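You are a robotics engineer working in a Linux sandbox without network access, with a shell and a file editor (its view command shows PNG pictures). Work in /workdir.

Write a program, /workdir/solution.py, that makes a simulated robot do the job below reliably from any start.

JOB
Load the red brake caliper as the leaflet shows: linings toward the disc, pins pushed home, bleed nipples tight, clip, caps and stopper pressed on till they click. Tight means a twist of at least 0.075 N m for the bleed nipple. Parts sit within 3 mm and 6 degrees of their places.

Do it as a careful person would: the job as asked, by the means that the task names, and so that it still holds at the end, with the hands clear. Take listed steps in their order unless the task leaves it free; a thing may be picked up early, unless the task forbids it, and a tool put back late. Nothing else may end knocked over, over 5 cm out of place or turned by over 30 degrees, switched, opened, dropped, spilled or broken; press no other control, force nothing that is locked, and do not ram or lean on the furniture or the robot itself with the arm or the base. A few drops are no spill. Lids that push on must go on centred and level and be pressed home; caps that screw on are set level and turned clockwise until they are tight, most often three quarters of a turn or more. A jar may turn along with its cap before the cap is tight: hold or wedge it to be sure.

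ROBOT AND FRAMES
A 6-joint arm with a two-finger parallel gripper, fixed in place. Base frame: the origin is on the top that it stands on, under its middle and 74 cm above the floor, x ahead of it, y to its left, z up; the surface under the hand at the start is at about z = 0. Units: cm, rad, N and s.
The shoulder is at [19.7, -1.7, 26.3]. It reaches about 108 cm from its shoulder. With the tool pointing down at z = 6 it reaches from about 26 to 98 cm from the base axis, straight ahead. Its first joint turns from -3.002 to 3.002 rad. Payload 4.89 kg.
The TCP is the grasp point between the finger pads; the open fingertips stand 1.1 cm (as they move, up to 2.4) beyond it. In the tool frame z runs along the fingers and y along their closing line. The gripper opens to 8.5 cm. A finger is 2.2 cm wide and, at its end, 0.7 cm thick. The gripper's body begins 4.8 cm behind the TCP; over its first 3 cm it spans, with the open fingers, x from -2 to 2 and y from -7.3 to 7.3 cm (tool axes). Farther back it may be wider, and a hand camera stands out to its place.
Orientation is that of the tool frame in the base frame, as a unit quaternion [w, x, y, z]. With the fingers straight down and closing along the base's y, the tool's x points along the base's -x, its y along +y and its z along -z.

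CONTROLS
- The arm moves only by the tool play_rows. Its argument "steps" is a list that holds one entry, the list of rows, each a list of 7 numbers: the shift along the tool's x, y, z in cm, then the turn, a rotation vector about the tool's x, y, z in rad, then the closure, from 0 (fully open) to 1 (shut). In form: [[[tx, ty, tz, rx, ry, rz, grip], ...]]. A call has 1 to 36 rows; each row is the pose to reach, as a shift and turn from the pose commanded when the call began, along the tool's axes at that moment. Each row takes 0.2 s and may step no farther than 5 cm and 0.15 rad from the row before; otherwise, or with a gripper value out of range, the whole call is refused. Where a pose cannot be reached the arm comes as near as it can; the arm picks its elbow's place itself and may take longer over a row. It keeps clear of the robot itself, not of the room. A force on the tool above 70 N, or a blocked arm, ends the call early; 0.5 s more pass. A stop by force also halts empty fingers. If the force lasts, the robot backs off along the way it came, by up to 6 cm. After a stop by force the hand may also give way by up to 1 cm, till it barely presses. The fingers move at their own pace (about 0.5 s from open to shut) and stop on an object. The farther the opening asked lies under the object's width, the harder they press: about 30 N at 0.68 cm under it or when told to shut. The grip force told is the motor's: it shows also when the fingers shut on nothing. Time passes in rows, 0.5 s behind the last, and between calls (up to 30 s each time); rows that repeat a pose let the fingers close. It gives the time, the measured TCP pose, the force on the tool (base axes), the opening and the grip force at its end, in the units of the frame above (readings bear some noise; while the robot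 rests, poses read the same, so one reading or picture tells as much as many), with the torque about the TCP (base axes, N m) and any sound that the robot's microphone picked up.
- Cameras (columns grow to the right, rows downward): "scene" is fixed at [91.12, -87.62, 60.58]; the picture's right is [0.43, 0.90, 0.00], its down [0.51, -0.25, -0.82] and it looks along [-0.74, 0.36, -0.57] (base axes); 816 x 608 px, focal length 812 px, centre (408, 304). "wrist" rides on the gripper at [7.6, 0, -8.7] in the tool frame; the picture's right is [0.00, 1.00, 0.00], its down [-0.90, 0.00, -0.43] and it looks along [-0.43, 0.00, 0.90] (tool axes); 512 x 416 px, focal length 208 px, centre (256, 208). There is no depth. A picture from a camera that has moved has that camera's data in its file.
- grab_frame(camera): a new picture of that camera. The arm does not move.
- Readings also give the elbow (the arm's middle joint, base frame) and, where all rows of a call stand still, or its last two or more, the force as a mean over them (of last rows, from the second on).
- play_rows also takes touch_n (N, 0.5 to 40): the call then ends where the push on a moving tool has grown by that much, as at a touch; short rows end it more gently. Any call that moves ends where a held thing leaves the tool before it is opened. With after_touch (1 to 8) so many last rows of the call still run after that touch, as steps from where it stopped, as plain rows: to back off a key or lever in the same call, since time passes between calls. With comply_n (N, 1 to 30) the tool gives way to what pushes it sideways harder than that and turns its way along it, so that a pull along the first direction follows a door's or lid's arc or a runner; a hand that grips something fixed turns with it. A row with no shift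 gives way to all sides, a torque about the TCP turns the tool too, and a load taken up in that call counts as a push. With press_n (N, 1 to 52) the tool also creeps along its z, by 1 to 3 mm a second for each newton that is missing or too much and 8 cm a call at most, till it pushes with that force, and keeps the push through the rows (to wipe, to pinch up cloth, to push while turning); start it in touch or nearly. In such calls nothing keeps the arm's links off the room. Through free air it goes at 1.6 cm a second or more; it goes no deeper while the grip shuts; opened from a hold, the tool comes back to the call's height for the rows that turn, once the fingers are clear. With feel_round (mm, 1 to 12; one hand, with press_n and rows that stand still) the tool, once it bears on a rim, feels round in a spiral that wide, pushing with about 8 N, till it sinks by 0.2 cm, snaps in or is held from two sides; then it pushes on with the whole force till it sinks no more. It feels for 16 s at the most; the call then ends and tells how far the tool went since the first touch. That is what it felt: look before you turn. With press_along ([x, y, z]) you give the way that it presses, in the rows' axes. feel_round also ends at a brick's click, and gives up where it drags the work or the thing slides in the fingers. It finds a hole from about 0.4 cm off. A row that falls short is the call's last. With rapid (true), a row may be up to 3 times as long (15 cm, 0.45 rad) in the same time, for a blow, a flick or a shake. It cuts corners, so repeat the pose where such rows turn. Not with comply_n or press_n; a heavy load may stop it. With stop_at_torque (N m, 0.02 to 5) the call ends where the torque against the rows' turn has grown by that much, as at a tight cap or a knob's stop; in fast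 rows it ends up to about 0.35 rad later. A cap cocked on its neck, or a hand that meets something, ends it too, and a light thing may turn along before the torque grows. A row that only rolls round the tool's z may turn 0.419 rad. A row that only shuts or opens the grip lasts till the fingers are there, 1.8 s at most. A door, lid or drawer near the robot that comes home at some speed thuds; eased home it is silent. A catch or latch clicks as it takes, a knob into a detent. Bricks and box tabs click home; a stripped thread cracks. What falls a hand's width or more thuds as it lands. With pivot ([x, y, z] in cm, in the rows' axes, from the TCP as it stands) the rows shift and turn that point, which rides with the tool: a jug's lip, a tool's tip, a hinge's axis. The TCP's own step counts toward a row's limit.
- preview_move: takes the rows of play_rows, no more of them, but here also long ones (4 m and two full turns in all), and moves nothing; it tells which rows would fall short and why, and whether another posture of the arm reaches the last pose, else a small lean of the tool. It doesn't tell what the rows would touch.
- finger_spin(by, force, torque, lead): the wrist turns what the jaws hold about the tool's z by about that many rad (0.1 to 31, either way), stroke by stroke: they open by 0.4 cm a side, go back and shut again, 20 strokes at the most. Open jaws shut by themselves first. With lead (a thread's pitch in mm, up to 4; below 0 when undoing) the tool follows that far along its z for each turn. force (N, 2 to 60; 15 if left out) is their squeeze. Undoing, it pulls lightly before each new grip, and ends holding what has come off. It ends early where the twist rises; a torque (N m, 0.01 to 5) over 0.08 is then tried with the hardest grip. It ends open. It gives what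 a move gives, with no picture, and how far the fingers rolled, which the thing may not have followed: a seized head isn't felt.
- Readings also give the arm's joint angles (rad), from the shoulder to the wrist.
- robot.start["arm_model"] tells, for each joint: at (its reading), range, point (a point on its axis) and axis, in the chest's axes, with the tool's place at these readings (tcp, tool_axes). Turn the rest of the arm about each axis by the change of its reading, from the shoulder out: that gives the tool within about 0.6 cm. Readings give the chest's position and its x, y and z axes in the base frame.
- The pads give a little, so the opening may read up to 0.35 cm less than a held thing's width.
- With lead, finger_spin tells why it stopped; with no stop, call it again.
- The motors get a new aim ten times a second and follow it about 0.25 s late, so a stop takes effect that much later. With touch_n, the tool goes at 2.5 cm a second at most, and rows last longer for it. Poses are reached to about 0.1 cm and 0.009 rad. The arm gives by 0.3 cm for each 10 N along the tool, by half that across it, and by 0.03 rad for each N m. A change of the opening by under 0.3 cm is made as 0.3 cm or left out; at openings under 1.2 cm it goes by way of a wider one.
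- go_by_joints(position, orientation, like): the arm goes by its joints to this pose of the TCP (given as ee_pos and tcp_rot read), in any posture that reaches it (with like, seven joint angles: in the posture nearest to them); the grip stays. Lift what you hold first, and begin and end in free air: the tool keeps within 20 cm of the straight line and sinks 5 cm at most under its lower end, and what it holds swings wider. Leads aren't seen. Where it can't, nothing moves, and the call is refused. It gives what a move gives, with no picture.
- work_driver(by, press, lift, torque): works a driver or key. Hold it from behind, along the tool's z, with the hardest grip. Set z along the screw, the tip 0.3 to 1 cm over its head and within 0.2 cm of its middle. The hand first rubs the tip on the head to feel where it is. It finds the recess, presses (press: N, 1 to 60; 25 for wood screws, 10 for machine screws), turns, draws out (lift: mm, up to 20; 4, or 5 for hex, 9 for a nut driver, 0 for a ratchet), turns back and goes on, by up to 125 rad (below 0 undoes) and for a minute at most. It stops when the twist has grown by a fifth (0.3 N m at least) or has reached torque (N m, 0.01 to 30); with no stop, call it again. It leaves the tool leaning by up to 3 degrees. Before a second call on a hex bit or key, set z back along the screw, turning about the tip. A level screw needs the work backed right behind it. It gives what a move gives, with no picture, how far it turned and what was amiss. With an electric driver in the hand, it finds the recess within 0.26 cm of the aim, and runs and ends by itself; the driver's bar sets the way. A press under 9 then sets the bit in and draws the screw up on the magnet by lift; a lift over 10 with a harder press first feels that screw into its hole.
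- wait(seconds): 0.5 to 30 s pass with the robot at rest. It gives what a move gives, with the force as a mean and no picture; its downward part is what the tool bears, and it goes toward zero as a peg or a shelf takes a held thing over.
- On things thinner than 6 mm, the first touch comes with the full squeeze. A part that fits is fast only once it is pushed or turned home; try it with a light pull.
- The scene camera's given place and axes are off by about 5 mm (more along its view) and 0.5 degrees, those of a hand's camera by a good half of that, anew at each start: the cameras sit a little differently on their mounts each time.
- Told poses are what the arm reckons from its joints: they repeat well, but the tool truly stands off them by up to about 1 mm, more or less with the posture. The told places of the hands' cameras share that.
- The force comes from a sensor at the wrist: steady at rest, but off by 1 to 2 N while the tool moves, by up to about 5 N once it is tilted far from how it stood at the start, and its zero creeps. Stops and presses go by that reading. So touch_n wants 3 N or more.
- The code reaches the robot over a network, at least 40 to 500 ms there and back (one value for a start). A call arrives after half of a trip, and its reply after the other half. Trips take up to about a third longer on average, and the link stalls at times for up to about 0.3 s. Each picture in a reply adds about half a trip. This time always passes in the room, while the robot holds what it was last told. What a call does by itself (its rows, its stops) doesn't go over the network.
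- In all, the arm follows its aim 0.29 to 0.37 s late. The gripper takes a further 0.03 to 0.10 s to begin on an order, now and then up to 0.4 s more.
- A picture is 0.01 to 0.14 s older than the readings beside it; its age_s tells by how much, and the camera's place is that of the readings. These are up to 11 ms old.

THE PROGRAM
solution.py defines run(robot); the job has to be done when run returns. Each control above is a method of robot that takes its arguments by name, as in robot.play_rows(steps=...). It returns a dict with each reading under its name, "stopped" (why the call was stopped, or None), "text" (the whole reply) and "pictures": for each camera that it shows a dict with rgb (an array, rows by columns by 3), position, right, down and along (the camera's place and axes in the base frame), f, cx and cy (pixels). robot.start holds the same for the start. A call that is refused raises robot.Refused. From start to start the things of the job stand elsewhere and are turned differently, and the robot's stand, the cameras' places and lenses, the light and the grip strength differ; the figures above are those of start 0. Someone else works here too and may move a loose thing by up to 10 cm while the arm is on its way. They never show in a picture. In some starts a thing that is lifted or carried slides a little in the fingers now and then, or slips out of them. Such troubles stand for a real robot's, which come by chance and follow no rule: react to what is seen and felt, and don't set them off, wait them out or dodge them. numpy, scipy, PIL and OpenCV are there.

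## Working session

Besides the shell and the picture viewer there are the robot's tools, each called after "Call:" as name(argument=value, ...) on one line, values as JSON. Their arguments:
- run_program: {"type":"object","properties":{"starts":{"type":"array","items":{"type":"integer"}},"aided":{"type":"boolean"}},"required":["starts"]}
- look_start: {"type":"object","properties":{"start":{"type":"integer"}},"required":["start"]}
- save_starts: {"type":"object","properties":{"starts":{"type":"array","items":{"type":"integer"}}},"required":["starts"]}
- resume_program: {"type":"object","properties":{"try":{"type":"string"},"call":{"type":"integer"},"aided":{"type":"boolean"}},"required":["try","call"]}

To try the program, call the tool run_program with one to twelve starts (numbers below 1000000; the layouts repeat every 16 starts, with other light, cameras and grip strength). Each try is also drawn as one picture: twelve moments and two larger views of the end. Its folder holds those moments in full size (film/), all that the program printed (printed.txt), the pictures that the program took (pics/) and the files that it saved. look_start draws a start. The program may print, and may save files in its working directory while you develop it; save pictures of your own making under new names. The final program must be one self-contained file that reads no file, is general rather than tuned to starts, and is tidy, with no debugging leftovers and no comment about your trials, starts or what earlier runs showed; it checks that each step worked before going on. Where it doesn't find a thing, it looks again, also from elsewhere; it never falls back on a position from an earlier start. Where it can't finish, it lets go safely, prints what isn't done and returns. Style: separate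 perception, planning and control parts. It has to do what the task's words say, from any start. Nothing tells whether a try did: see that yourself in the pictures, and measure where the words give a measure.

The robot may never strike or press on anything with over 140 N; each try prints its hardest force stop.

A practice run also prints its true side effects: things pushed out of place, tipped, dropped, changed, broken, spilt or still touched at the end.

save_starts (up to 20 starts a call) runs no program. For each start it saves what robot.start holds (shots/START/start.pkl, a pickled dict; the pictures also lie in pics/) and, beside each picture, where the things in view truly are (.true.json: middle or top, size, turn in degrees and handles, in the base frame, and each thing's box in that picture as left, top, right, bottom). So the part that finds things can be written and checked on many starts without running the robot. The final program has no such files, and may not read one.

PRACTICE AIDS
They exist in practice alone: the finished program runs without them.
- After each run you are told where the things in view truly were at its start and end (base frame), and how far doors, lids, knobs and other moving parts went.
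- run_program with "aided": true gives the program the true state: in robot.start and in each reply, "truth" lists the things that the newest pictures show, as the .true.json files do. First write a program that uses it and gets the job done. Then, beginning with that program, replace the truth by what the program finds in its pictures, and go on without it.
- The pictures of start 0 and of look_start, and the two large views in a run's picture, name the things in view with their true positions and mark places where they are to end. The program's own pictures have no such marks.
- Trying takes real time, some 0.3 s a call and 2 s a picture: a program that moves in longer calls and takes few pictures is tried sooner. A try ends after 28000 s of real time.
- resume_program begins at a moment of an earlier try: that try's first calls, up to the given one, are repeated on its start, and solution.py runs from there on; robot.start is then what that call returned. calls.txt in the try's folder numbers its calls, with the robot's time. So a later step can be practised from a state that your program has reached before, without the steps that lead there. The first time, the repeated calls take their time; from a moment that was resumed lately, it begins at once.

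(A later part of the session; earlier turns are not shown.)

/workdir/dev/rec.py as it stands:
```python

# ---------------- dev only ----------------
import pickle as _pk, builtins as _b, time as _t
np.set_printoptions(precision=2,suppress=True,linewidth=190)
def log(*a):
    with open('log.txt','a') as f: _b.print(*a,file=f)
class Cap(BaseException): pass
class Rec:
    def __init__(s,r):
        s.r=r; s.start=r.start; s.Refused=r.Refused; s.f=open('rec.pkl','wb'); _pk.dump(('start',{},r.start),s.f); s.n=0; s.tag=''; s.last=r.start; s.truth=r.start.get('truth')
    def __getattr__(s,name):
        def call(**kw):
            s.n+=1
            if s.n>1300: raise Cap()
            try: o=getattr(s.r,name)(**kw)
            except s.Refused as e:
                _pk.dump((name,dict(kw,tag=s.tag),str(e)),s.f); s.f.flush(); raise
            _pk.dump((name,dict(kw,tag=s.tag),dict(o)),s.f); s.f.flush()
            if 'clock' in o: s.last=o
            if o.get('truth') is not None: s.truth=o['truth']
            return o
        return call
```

View /workdir/tmp/v.png

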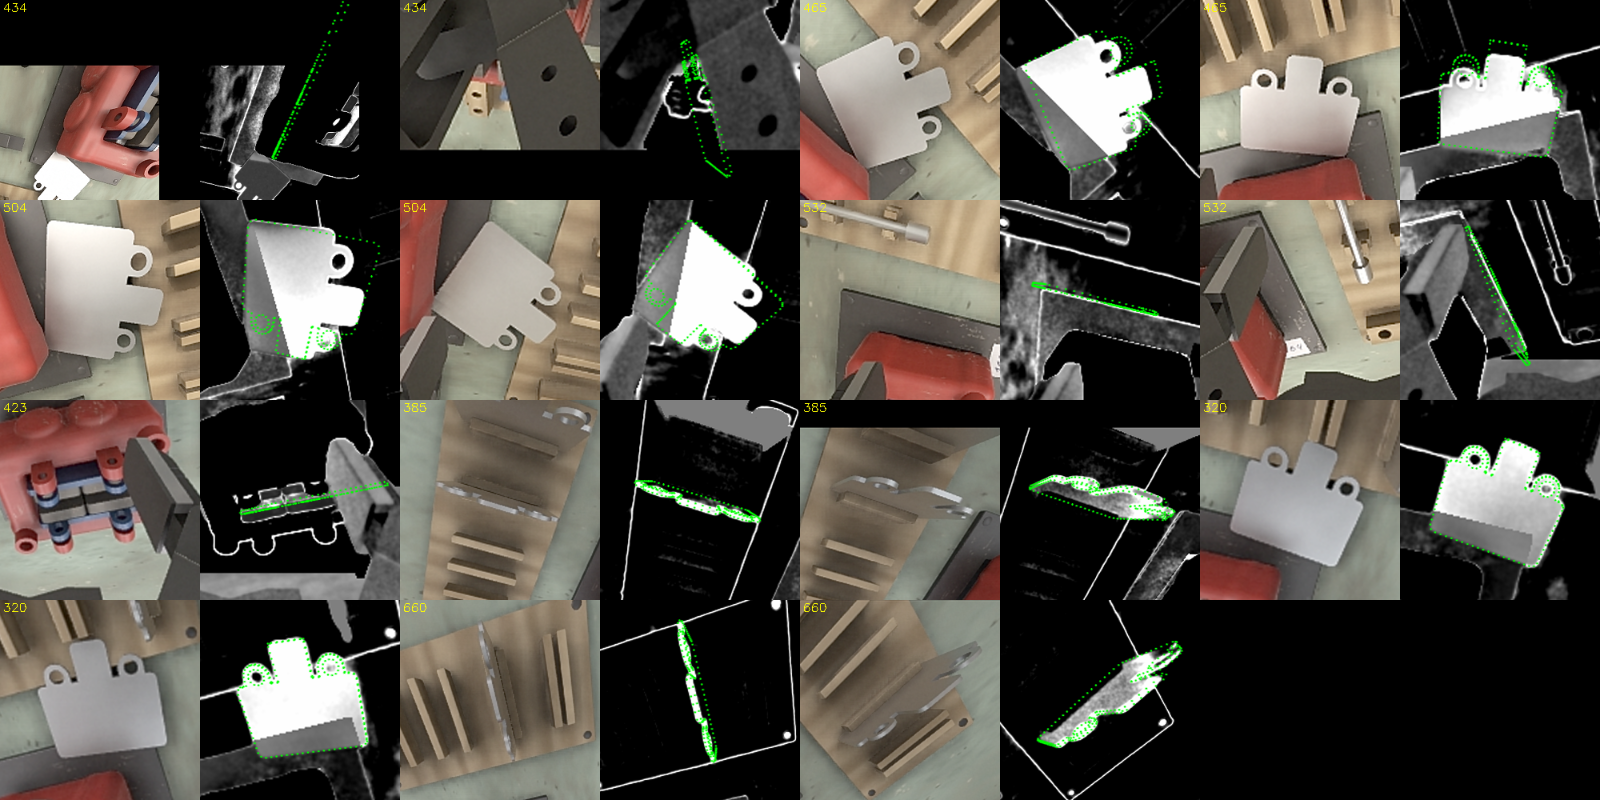

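```bash
cd /workdir; wc -l src/*.py; cat build.sh
```

```text
    30 src/00_head.py
    80 src/10_geometry.py
   210 src/20_models.py
   183 src/22_kinds.py
   100 src/30_view.py
   105 src/32_edges.py
   286 src/34_parts.py
    65 src/36_bench.py
   191 src/38_world.py
   291 src/40_plan.py
   212 src/42_grips.py
   133 src/50_hand.py
   183 src/52_scout.py
   257 src/54_job.py
  2326 total
#!/bin/bash
cd /workdir; if [ "$1" = final ]; then cat src/*.py > solution.py; else cat src/*.py dev/rec.py dev/trace.py $1 > solution.py; fi; python3 -m pyflakes solution.py 2>/dev/null; python3 -c "import ast;ast.parse(open('/workdir/solution.py').read())"
```

```bash
cd /workdir; cat src/00_head.py src/10_geometry.py src/20_models.py src/22_kinds.py
```

```text
"""Loads a brake caliper with pads, shims, pins, clip, bleed nipples, caps and stopper.

The file has five parts: geometry, models, perception, planning and control.
Lengths are in cm, angles in rad, and poses are 4 x 4 matrices in the base frame.
"""
import copy
import itertools
from contextlib import suppress
from dataclasses import dataclass, field, replace
from functools import cached_property, lru_cache

import cv2
import numpy as np
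from scipy import ndimage
from scipy.spatial import ConvexHull
from scipy.spatial.transform import Rotation


class Trouble(Exception):
    """A step did not go as planned."""


class Lost(Trouble):
    """A part cannot be found."""


class Slipped(Trouble):
    """The part in hand has left the fingers."""


# ======================================================================================
# Geometry
# ======================================================================================

X, Y, Z = np.eye(3)
DEG = np.pi / 180


def rigid(rotation=np.eye(3), position=(0, 0, 0)):
    """Poses from rotations and positions; leading axes broadcast."""
    rotation, position = np.asarray(rotation, float), np.asarray(position, float)
    pose = np.zeros(np.broadcast_shapes(rotation.shape[:-2], position.shape[:-1]) + (4, 4))
    pose[..., :3, :3], pose[..., :3, 3], pose[..., 3, 3] = rotation, position, 1
    return pose


def shift(*position):
    return rigid(position=position if len(position) == 3 else position[0])


def twist(vector):
    """Poses from six numbers each: a shift and a rotation vector."""
    vector = np.asarray(vector, float)
    rotation = Rotation.from_rotvec(vector[..., 3:].reshape(-1, 3)).as_matrix()
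    return rigid(rotation.reshape(vector.shape[:-1] + (3, 3)), vector[..., :3])


def untwist(pose):
    rotation = Rotation.from_matrix(pose[..., :3, :3].reshape(-1, 3, 3)).as_rotvec()
    return np.concatenate([pose[..., :3, 3], rotation.reshape(pose.shape[:-2] + (3,))], -1)


def turn(axis, angle):
    return twist(np.multiply.outer(angle, np.r_[0, 0, 0, axis]))


def inverse(pose):
    rotation = np.swapaxes(pose[..., :3, :3], -1, -2)
    return rigid(rotation, -(rotation @ pose[..., :3, 3:])[..., 0])


def rotate(pose, vectors):
    return vectors @ np.swapaxes(pose[..., :3, :3], -1, -2)


def transform(pose, points):
    return rotate(pose, points) + pose[..., None, :3, 3]


def nudge(pose, vector):
    """The pose shifted and turned about its own origin, along the base axes."""
    step = twist(vector)
    return rigid(step[..., :3, :3] @ pose[..., :3, :3], step[..., :3, 3] + pose[..., :3, 3])


def origin(pose):
    return pose[..., :3, 3]


def length(vectors):
    return np.linalg.norm(vectors, axis=-1)


def unit(vectors):
    return vectors / np.maximum(length(vectors), 1e-9)[..., None]


def dot(a, b):
    return (a * b).sum(-1)


def circle(count):
    return np.arange(count) * 2 * np.pi / count


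def in_batches(function, items, size=200):
    """Applies a function to a long array piece by piece, which takes less memory."""
    return np.concatenate([function(items[k:k + size]) for k in range(0, max(len(items), 1), size)])


# ======================================================================================
# Models: every thing is a set of convex solids
# ======================================================================================

(TABLE, RED, PLATE, WOOD, PAPER, BLUE, LINING, STEEL, MIRROR, SPRING, BRASS, RUBBER, YELLOW,
 HAND) = range(14)


class Solid:
    """A convex piece of one material. The edges of a sharp one can be traced in pictures."""

    def __init__(self, corners, material, sharp=True):
        self.corners, self.material, self.sharp = np.array(corners, float), material, sharp
        self.hull = ConvexHull(self.corners)
        self.planes = np.unique(self.hull.equations.round(6) + 0.0, axis=0)

    def holds(self, points, margin):
        return (points @ self.planes[:, :3].T + self.planes[:, 3]).max(-1) < margin

    def edge_samples(self, spacing):
        """Rows of point, tangent, the normals of the two faces, and length."""
        hull, rows = self.hull, []
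        for face, others in enumerate(hull.neighbors):
            for corner, other in enumerate(others):
                normals = hull.equations[[face, other], :3]
                if face < other and normals[0] @ normals[1] < 0.9999:
                    a, b = self.corners[np.delete(hull.simplices[face], corner)]
                    count = int(np.ceil(length(b - a) / spacing))
                    rows += [np.r_[a + (b - a) * t, unit(b - a), *normals, length(b - a) / count]
                             for t in (np.arange(count) + 0.5) / count]
        return np.array(rows)

    def skin_samples(self, spacing):
        """Rows of point, normal and material, spread evenly over the faces."""
        a, b, c = np.moveaxis(self.corners[self.hull.simplices], 1, 0)
        areas = np.cumsum(length(np.cross(b - a, c - a)) / 2)
        steps = np.arange(0.5, areas[-1] / spacing ** 2)
        face = np.searchsorted(areas, steps * spacing ** 2)
        s, t = np.sqrt(steps * 0.754878 % 1)[:, None], (steps * 0.569840 % 1)[:, None]
        points = (1 - s) * a[face] + s * (1 - t) * b[face] + s * t * c[face]
        return np.c_[points, self.hull.equations[face, :3], np.full(len(face), self.material)]


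def box(xs, ys, zs, material, sharp=True):
    return Solid(list(itertools.product(xs, ys, zs)), material, sharp)


def ring(centre, axis, radius, sides=20):
    first = X if axis[0] == 0 else Y
    return np.add(centre, radius * rotate(turn(axis, circle(sides)), first))


def rod(start, axis, size, radius, material, sides=20, end_radius=None, sharp=True):
    end = ring(np.add(start, size * axis), axis, end_radius or radius, sides)
    return Solid(np.r_[ring(start, axis, radius, sides), end], material, sharp)


def hole(centre, axis, radius, sides=20):
    """Edge samples for the rim of a hole in a face whose normal is the axis."""
    points = ring(centre, axis, radius, sides)
    return np.c_[points, unit(np.cross(axis, points - centre)), np.tile(axis, (sides, 2)),
                 np.full(sides, 2 * np.pi * radius / sides), np.ones(sides)]


class Shape:
    """The solids of one rigid thing, with samples of its edges and of its skin."""

    def __init__(self, solids, holes=(), spacing=0.2, creases=True):
        self.solids, self.holes, self.spacing, self.creases = solids, holes, spacing, creases
        self.corners = np.concatenate([solid.corners for solid in solids])
        self.radius = length(self.corners).max()
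        self.round = max(np.ptp(self.corners[:, :2], axis=0)) < 2

    def _exposed(self, solid, rows):
        buried = [other.holds(rows[:, :3], 0.01) for other in self.solids if other is not solid]
        return rows[~np.any(buried, axis=0)] if buried else rows

    @cached_property
    def edges(self):
        """Edge samples; the last column tells whether an edge shows off the outline, too."""
        rows = np.concatenate([self._exposed(solid, solid.edge_samples(self.spacing))
                               for solid in self.solids if solid.sharp])
        crease = self.creases & (dot(rows[:, 6:9], rows[:, 9:12]) < 0.7)
        if not self.creases:
            rows, crease = rows[rows[:, 2] > 0.05], crease[rows[:, 2] > 0.05]
        return np.concatenate([np.c_[rows, crease], *self.holes])

    @cached_property
    def feet(self):
        """Points on which the thing may rest."""
        outer = self.corners[ConvexHull(self.corners).vertices]
        return np.r_[outer[::len(outer) // 40 + 1], self.skin[::len(self.skin) // 30, :3]]

    @cached_property
    def skin(self):
        return np.concatenate([self._exposed(solid, solid.skin_samples(self.spacing))
                               for solid in self.solids])


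# The bench frame lies under the caliper's middle: x toward the pin board, y toward the leaflet.
NIPPLE_PORTS, STOPPER_PORT, PORT_TOP = [(5.5, 3.7), (5.5, -3.7)], (-5.5, -3.7), 7.22
RACK_X, PAD_SLOTS, SHIM_SLOTS = -18.5, (-4.1, 0.7), (5.7, 9.9)
PIN_RESTS, HOLDER_HOLES = (15, 18.6), [(x, -4.8, 2.1) for x in (15, 18.5, 22)]


def _caliper():
    solids = [box((-9, 9), (-7.8, 7.8), (0, 0.6), PLATE),
              box((4.2, 7.8), (-7.5, -5.3), (0.6, 0.62), PAPER, False),
              box((-3.9, 3.9), (-0.58, 0.58), (0.6, 5.4), STEEL)]
    for s in (-1, 1):
        solids += [box((-6.5, 6.5), (2.4 * s, 5.1 * s), (0.6, 6.2), RED, False),
                   box((4 * s, 6.5 * s), (-2.4, 2.4), (0.6, 6.2), RED, False)]
        for x in (-2.4, 2.4):
            solids += [rod((x * 0.85, 5.1 * s, 3.6), s * Y, 0.55, 1.9, RED, 12, sharp=False),
                       rod((x, 2.65 * s, 7.7), s * Y, 0.92, 0.8, RED, 12, sharp=False),
                       box((x - 0.8, x + 0.8), (2.65 * s, 3.57 * s), (6.2, 7.7), RED, False)]
    return solids + [rod((*port, 5), Z, PORT_TOP - 5, 0.95, RED, sharp=False)
                     for port in (*NIPPLE_PORTS, STOPPER_PORT)]


def _rack():
    walls = [(y + s * half, y + s * (half + 0.6)) for s in (-1, 1)
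             for slots, half in ((PAD_SLOTS, 0.83), (SHIM_SLOTS, 0.18)) for y in slots]
    return ([box((RACK_X - 5.2, RACK_X + 5.2), (-6.8, 12.8), (0, 0.8), WOOD)]
            + [box((RACK_X - 3.1, RACK_X + 3.1), ys, (0.8, 2.5), WOOD, False) for ys in walls])


def _pin_board():
    solids = [box((12.7, 24.3), (-7.2, 11.2), (0, 0.8), WOOD),
              box((13.7, 23.3), (-5.8, -3.8), (0.8, 2.1), WOOD, False)]
    for ys in ((4.1, 4.7), (7.9, 8.5)):
        solids += [box((21.1, 23.1), ys, (0.8, 2.2), WOOD, False)]
        for x in PIN_RESTS:
            solids += [box((x - 0.9, x + 0.9), ys, (0.8, 2), WOOD, False)]
            solids += [box((x + 0.35 * s, x + 0.9 * s), ys, (2, 2.5), WOOD, False) for s in (-1, 1)]
    return solids


def _eared_plate(front, back, bottom, material, *extras):
    """What pads and shims share: a plate with two pierced ears."""
    def slab(outline):
        return Solid([(x, y, bottom + z) for x, _, z in outline for y in (front, back)], material)

    solids = [slab([(s * x, 0, z) for s in (-1, 1)
                    for x, z in ((3.65, 0), (3.9, 0.25), (3.9, 4.95), (3.65, 5.2))])]
    solids += [slab([*ring((x, 0, 5.7), Y, 0.8), (x - 0.8, 0, 5.1), (x + 0.8, 0, 5.1)])
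               for x in (-2.4, 2.4)]
    holes = [hole((x, y, bottom + 5.7), side * Y, 0.5, 12)
             for x in (-2.4, 2.4) for y, side in ((front, -1), (back, 1))]
    return Shape(solids + list(extras), holes, 0.4)


BENCH = Shape(_caliper() + _rack() + _pin_board(),
              [hole((*port, PORT_TOP), Z, 0.57) for port in (*NIPPLE_PORTS, STOPPER_PORT)]
              + [hole(centre, Z, 0.515) for centre in HOLDER_HOLES], 0.6, creases=False)
LEAFLET = Shape([Solid([(x, y, z) for x in (-21, 21) for y, z in ((0, 0), (14, 26.5), (19.3, 0))],
                       PAPER)], spacing=2)
LEAFLET_ZONE = Shape([Solid([(x, y, z) for x in (-35, 35)
                             for y, z in ((14, 0), (28, 26.5), (40, 0))], PAPER)])
# What stands beside the bench and is to be left alone: a board, its leaflet, and another table.
NEIGHBOURS = Shape([box((38.3, 70), (-7.7, 15.7), (0, 3), WOOD),
                    Solid([(x, y, z) for x in (43, 70) for y, z in ((17, 0), (30, 27), (50, 0))], PAPER),
                    Solid([(x, y, z) for x, z in ((-43, 0), (-70, 0), (-70, 27)) for y in (-50, 50)],
                          WOOD)])
STAND = Shape([box((-16, 19), (-24, 17), (0, 11), HAND)])       # the robot's, in the base frame
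PAGE = unit(np.array([0, 14, 26.5]))
PAD = _eared_plate(0.25, 0.75, -3.25, BLUE, *[
    box((0.1 * s, 3.62 * s), (-0.75, 0.25), (-3.05, 1.75), LINING) for s in (-1, 1)])
SHIM = _eared_plate(-0.1, 0.1, -3.8, MIRROR, box((-1.1, 1.1), (-0.1, 0.1), (1.3, 3.8), MIRROR))
PIN = Shape([rod((0, 0, 3.2), Z, 1.35, 0.53, STEEL), rod((0, 0, -4.1), Z, 7.3, 0.245, STEEL),
             rod((0, 0, -4.1), -Z, 0.45, 0.245, STEEL, end_radius=0.08)], spacing=0.25)
CLIP = Shape([box((-3.1, 3.1), (-0.9, 0.9), (-0.22, -0.1), SPRING),
              box((-0.9, 0.9), (-0.9, 0.9), (-0.1, 0.9), SPRING)]
             + [box((2.85 * s, 3.1 * s), (-0.9, 0.9), (-0.9, -0.22), SPRING) for s in (-1, 1)],
             spacing=0.28)
NIPPLE = Shape([rod((0, 0, -1.5), Z, 1, 0.475, BRASS), rod((0, 0, -0.5), Z, 1, 0.808, BRASS, 6),
                rod((0, 0, 0.5), Z, 0.95, 0.33, BRASS)])
CAP = Shape([rod((0, 0, -0.72), Z, 1.44, 0.7, RUBBER)])
STOPPER = Shape([rod((0, 0, -1.15), Z, 0.85, 0.48, YELLOW), rod((0, 0, -0.3), Z, 1.45, 0.85, YELLOW)])


def fingertip(opening):
    """How far the fingertips stand beyond the TCP."""
    return np.sqrt(5.75 ** 2 - (opening / 2 - 0.57) ** 2) - 3.3


@lru_cache(maxsize=None)
def gripper(opening):
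    """The hand at an opening, in the tool frame."""
    def link(half_width, radius, *joints):
        return Solid(np.concatenate([ring((x, side * y, z), X, radius, 8) for y, z in joints
                                     for x in (-half_width, half_width)]), HAND)

    y, z, share = opening / 2, fingertip(opening), opening / 8.5
    solids = []
    for side in (-1, 1):
        elbow = (5.5 + 0.9 * share, -7 - 1.9 * share)
        solids += [box((-1.1, 1.1), (side * y, side * (y + 0.7)), (z - 3.75, z), HAND),
                   link(0.8, 0.5, (y + 0.7, z - 1.7), (y + 0.95, z - 2.8), (y + 0.9, z - 4.4)),
                   link(1.95, 0.62, (y + 0.75, z - 4.45), (1.32, -7.75)),
                   link(1.35, 0.6, (y + 0.9, z - 4.45), (y + 2.55, z - 5.1)),
                   link(1.35, 0.65, (y + 2.55, z - 5.1), elbow),
                   link(1.35, 0.65, elbow, (3, -8.3))]
    return Shape(solids + [box((-1.7, 1.7), (-2.6, 2.6), (-9, -5), HAND),
                           rod((0, 0, -6.6), -Z, 2.2, 2.6, HAND, 12, end_radius=3.9),
                           rod((0, 0, -8.8), -Z, 15, 3.9, HAND, 12),
                           box((-5.7, -3), (-1.5, 1.5), (-12, -6), HAND),
                           box((6.3, 9.9), (-1.3, 1.3), (-10.8, -7.2), HAND, False)], spacing=0.5)


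@dataclass(frozen=True)
class Faces:
    """Two opposite faces by which a part can be taken.

    They lie in a frame whose y is the closing line; `bearing` holds their extent along its x
    and z, and the fingers are aimed at the anchors.
    """
    frame: np.ndarray
    width: float
    bearing: tuple
    anchors: tuple = ((0, 0),)
    angles: int = 24
    flaw: float = 0
    bite: float = 0.35          # how far inside a finger's outline a touch holds fully

    def grips(self, shape):
        """Tool poses in the part's frame that hold well and leave it room, and their flaws."""
        (x0, x1), (z0, z1) = self.bearing
        size, tip = np.hypot(x1 - x0, z1 - z0), fingertip(self.width)
        cell, sides = (0.2, 3) if min(x1 - x0, z1 - z0) > 3 else (0.1, 7)
        face = np.mgrid[x0:x1 + 0.01:cell, :1, z0:z1 + 0.01:cell].reshape(3, -1).T
        aims = [shift(x, 0, z) for x, z in self.anchors]
        offsets = [shift(side, 0, depth - tip) for side in np.linspace(-0.75, 0.75, sides)
                   for depth in (0.02, 0.25, 0.42, 0.58, 0.8, 1.1, 1.6)]
        tools = (np.array(aims)[:, None, None] @ turn(Y, circle(self.angles))[:, None]
                 @ np.array(offsets)).reshape(-1, 4, 4)

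        def touch(tools):
            """How much of the face is covered, how well, how far apart, and how far off centre."""
            x, _, z = np.moveaxis(transform(inverse(tools), face), -1, 0)
            inset = np.minimum(1.1 - np.abs(x), np.minimum(tip - z, 3.5 - tip + z))
            covered = np.clip(1.4 * inset / self.bite - 0.4, 0, 1)
            count = covered.sum(1) + 1e-6
            middle = covered @ face / count[:, None]
            spread = (covered @ dot(face, face) / count - dot(middle, middle)).clip(0)
            return np.c_[count, covered.max(1), np.sqrt(12 * spread), np.abs(dot(covered, x) / count)]

        def leaves_room(tools):
            skin = transform(inverse(tools), shape.skin[::len(shape.skin) // 250 + 1, :3])
            return ~np.any([solid.holds(skin, 0.1).any(1)
                            for solid in gripper(self.width + 0.3).solids], 0)

        count, hold, span, aside = in_batches(touch, tools).T
        flaws = (self.flaw + 4 * (1 - np.minimum(span / min(1.5, size), 1)) + 4 * (1 - hold)
                 + 0.5 * (1 - count / count.max()) + 0.3 * aside)
        good = (span > 0.45) & (hold > 0.6)
        good[good] = in_batches(leaves_room, self.frame @ tools[good])
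        return self.frame @ tools[good], flaws[good]


class Rims(Faces):
    """The edges of a thin plate that lies flat, to be caught by one corner of each finger."""

    def grips(self, shape):
        leans = np.array([20, 30, -20, -30]) * DEG
        corners = turn(Y, leans) @ shift(np.outer(np.sign(leans), 1.1 * X)
                                         - fingertip(self.width) * Z)
        tools = [self.frame @ shift(x, 0, z) @ turn(Y, side) @ corners
                 for x, z in self.anchors for side in (-np.pi / 2, np.pi / 2)]
        return np.concatenate(tools), np.full(len(tools) * len(leans), self.flaw)


@dataclass(eq=False)
class Kind:
    """A kind of part: how it can be held and laid down, and how it goes into the caliper.

    A gap is a distance before the seat, along the way in.
    """
    name: str
    shape: Shape
    faces: list
    turns: int                  # how many turns about its z leave it the same
    rests: list                 # the poses in which it lies still on a level top
    seats: list                 # its places in the bench frame
    entry: float                # the gap at which it first meets the caliper
    releases: tuple             # the gaps at which the fingers may let go
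    crown: float                # where on its z it can be pushed home
    push: float                 # the force that it may need for that
    caught: float = 0.35        # the gap under which it is past any rim
    nudge: float = 4            # the force that it may need till then
    clicks: bool = False
    captive: bool = False       # whether it cannot fall out again once it is caught
    clarity: float = 1          # how well it shows in pictures
    stores: tuple = ()          # where the bench has racks for it
    perches: tuple = ()         # where it can lie on a rack with its edges standing out
    lead_in: tuple = (0, 0)     # till which gap it keeps how much farther from the disc
    way: np.ndarray = field(default_factory=lambda: -Z)

    @cached_property
    def grips(self):
        """Tool poses in the part's frame, the widths that they hold, and their flaws."""
        sets = []
        for faces in self.faces:
            tools, flaws = faces.grips(self.shape)
            sets.append((tools, np.full(len(tools), faces.width), flaws))
            if self.turns == 1 or abs(faces.frame[2, 1]) > 0.5:     # no symmetry turns the hand
                sets.append((tools @ turn(Z, np.pi), *sets[-1][1:]))
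        tools, widths, flaws = map(np.concatenate, zip(*sets))
        tip_foreshortened = (self.shape is PIN) & (tools[:, 2, 0] < 0)
        return tools, widths, flaws + 2 * tip_foreshortened

    @cached_property
    def symmetries(self):
        return turn(Z, circle(self.turns))


def _kinds():
    same, about, sideways = np.eye(4), turn(Z, np.pi), turn(Z, np.pi / 2)
    face_up, face_down, lying = turn(X, np.pi / 2), turn(X, -np.pi / 2), turn(Y, np.pi / 2)

    def rests(height, *ways):
        return [shift(0, 0, height) @ way for way in ways]

    def waist(width, low, high, aim=0, flaw=0):
        return Faces(shift(0, 0, (low + high) / 2), width,
                     ((0, 0), ((low - high) / 2, (high - low) / 2)), ((0, aim),), flaw=flaw)

    def ends(width, radius):
        return Faces(face_up, width, ((-radius, radius),) * 2, angles=1, flaw=2, bite=0.5)

    plate, lining = ((0, 1), (0, -2.6), (-3, -0.7), (3, -0.7)), shift(0, -0.25, -0.65)
    pad = Kind(
        "pad", PAD,
        [Faces(same, 1.5, ((-3.5, 3.5), (-3, 1.7)), plate),
         Faces(shift(0, 0.5, 0) @ sideways, 7.8, ((-0.2, 0.2), (-3.2, 1.7)), ((0, 0.9), (0, -0.7)),
               flaw=2),
         Faces(lining @ sideways, 7.25, ((-0.5, 0.5), (-2.2, 2.2)), ((-0.2, 1.2), (-0.2, -0.5)),
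               flaw=2.5),
         Faces(lining @ face_up, 4.8, ((-3.4, 3.4), (-0.5, 0.5)), ((-2, 0.2), (0, 0.2), (2, 0.2)),
               flaw=3),
         Faces(shift(0, 0.5, -0.65) @ face_up, 5.2, ((-1.5, 1.5), (-0.2, 0.2)), flaw=3.5)],
        turns=1, rests=rests(0.75, face_up, face_down) + rests(3.25, same),
        seats=[shift(0, -1.38, 5.25) @ about, shift(0, 1.38, 5.25)], entry=4.2,
        releases=(0.4, 0.7, 1.1, 1.6, 2.2), crown=1.95, push=8, caught=2.3, lead_in=(2.6, 0.1),
        captive=True, stores=[shift(RACK_X, y, 4.05) for y in PAD_SLOTS])
    shim = Kind(
        "shim", SHIM,
        [Faces(same, 0.2, ((-1.1, 1.1), (1.4, 3.8)), ((0, 3),)),
         Faces(same, 0.2, ((-3.9, 3.9), (-3.8, 1.4)), plate[1:], flaw=1),
         Faces(sideways, 7.8, ((-0.1, 0.1), (-3.5, 1.1)), ((0, -0.6), (0, -2)), flaw=2, bite=0.6),
         Rims(sideways, 7.8, (), ((0, -0.6), (0, -2)), flaw=5),
         Rims(face_up @ turn(Y, np.pi / 2), 7.6, (), flaw=6)],
        turns=2, rests=rests(0.1, face_up),
        seats=[shift(0, y, 5.8) for y in (-2.27, 2.27)], entry=6.5,
        releases=(0.1, 0.5, 1, 1.6, 2.2), crown=3.8, push=8, caught=2.3, lead_in=(4.5, 0.14),
        captive=True, clarity=0.4, stores=[shift(RACK_X, y, 4.6) for y in SHIM_SLOTS],
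        perches=[shift(RACK_X, -1.7, 2.6) @ turn(Z, heading) @ face_up for heading in circle(4)])
    pin = Kind(
        "pin", PIN, [waist(1.2, 3.2, 4.6), waist(0.6, -1, 2.5, flaw=3)], turns=24,
        rests=rests(0.46, turn(Y, 87.7 * DEG)),
        seats=[shift(x, -0.4, 7.7) @ face_up for x in (-2.4, 2.4)], entry=7.8,
        releases=(0.4, 1), crown=4.6, push=14, caught=1.1, nudge=8, way=Y,
        captive=True, clarity=0.7, stores=[shift(x, 6.4, 2.3) @ face_up for x in PIN_RESTS])
    clip = Kind(
        "clip", CLIP,
        [Faces(shift(0, 0, 0.4) @ sideways, 1.8, ((-0.8, 0.8), (-0.5, 0.5))),
         Faces(shift(0, 0, 0.3), 1.8, ((-0.8, 0.8), (-0.5, 0.6)), flaw=1),
         Faces(shift(0, 0, -0.5) @ sideways, 6.2, ((-0.9, 0.9), (-0.4, 0.4)), flaw=3)],
        turns=2, rests=rests(0.9, same, face_up), seats=[shift(0, 0, 8.3)], entry=0.7,
        releases=(0, 0.3), crown=0.9, push=36, clicks=True)
    nipple = Kind(
        "bleed nipple", NIPPLE,
        [waist(1.6, -0.5, 0.5), waist(0.66, 0.5, 1.4, 0.45, 3), waist(0.95, -1.5, -0.5, -0.45, 3),
         ends(2.95, 0.3)],
        turns=24, rests=rests(0.7, lying),
        seats=[shift(*port, 7.8) for port in NIPPLE_PORTS], entry=0.92,
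        releases=(0.35, 0.5, 0.62), crown=1.45, push=0, caught=0.65)
    cap = Kind(
        "cap", CAP, [waist(1.4, -0.7, 0.7), ends(1.45, 0.5)], turns=24,
        rests=rests(0.8, same) + rests(0.7, lying),
        seats=[shift(*port, 9.1) for port in NIPPLE_PORTS], entry=0.9, releases=(0, 0.3),
        crown=0.72, push=24, clicks=True)
    stopper = Kind(
        "stopper", STOPPER,
        [waist(1.7, -0.3, 1.1), waist(0.96, -1.1, -0.3, -0.55, 3), ends(2.3, 0.4)], turns=24,
        rests=rests(0.87, lying), seats=[shift(*STOPPER_PORT, 7.5)], entry=0.87,
        releases=(0.15, 0.3, 0.5), crown=1.15, push=36, caught=0.55, clicks=True)
    return pad, shim, pin, clip, nipple, cap, stopper


KINDS = _kinds()
```

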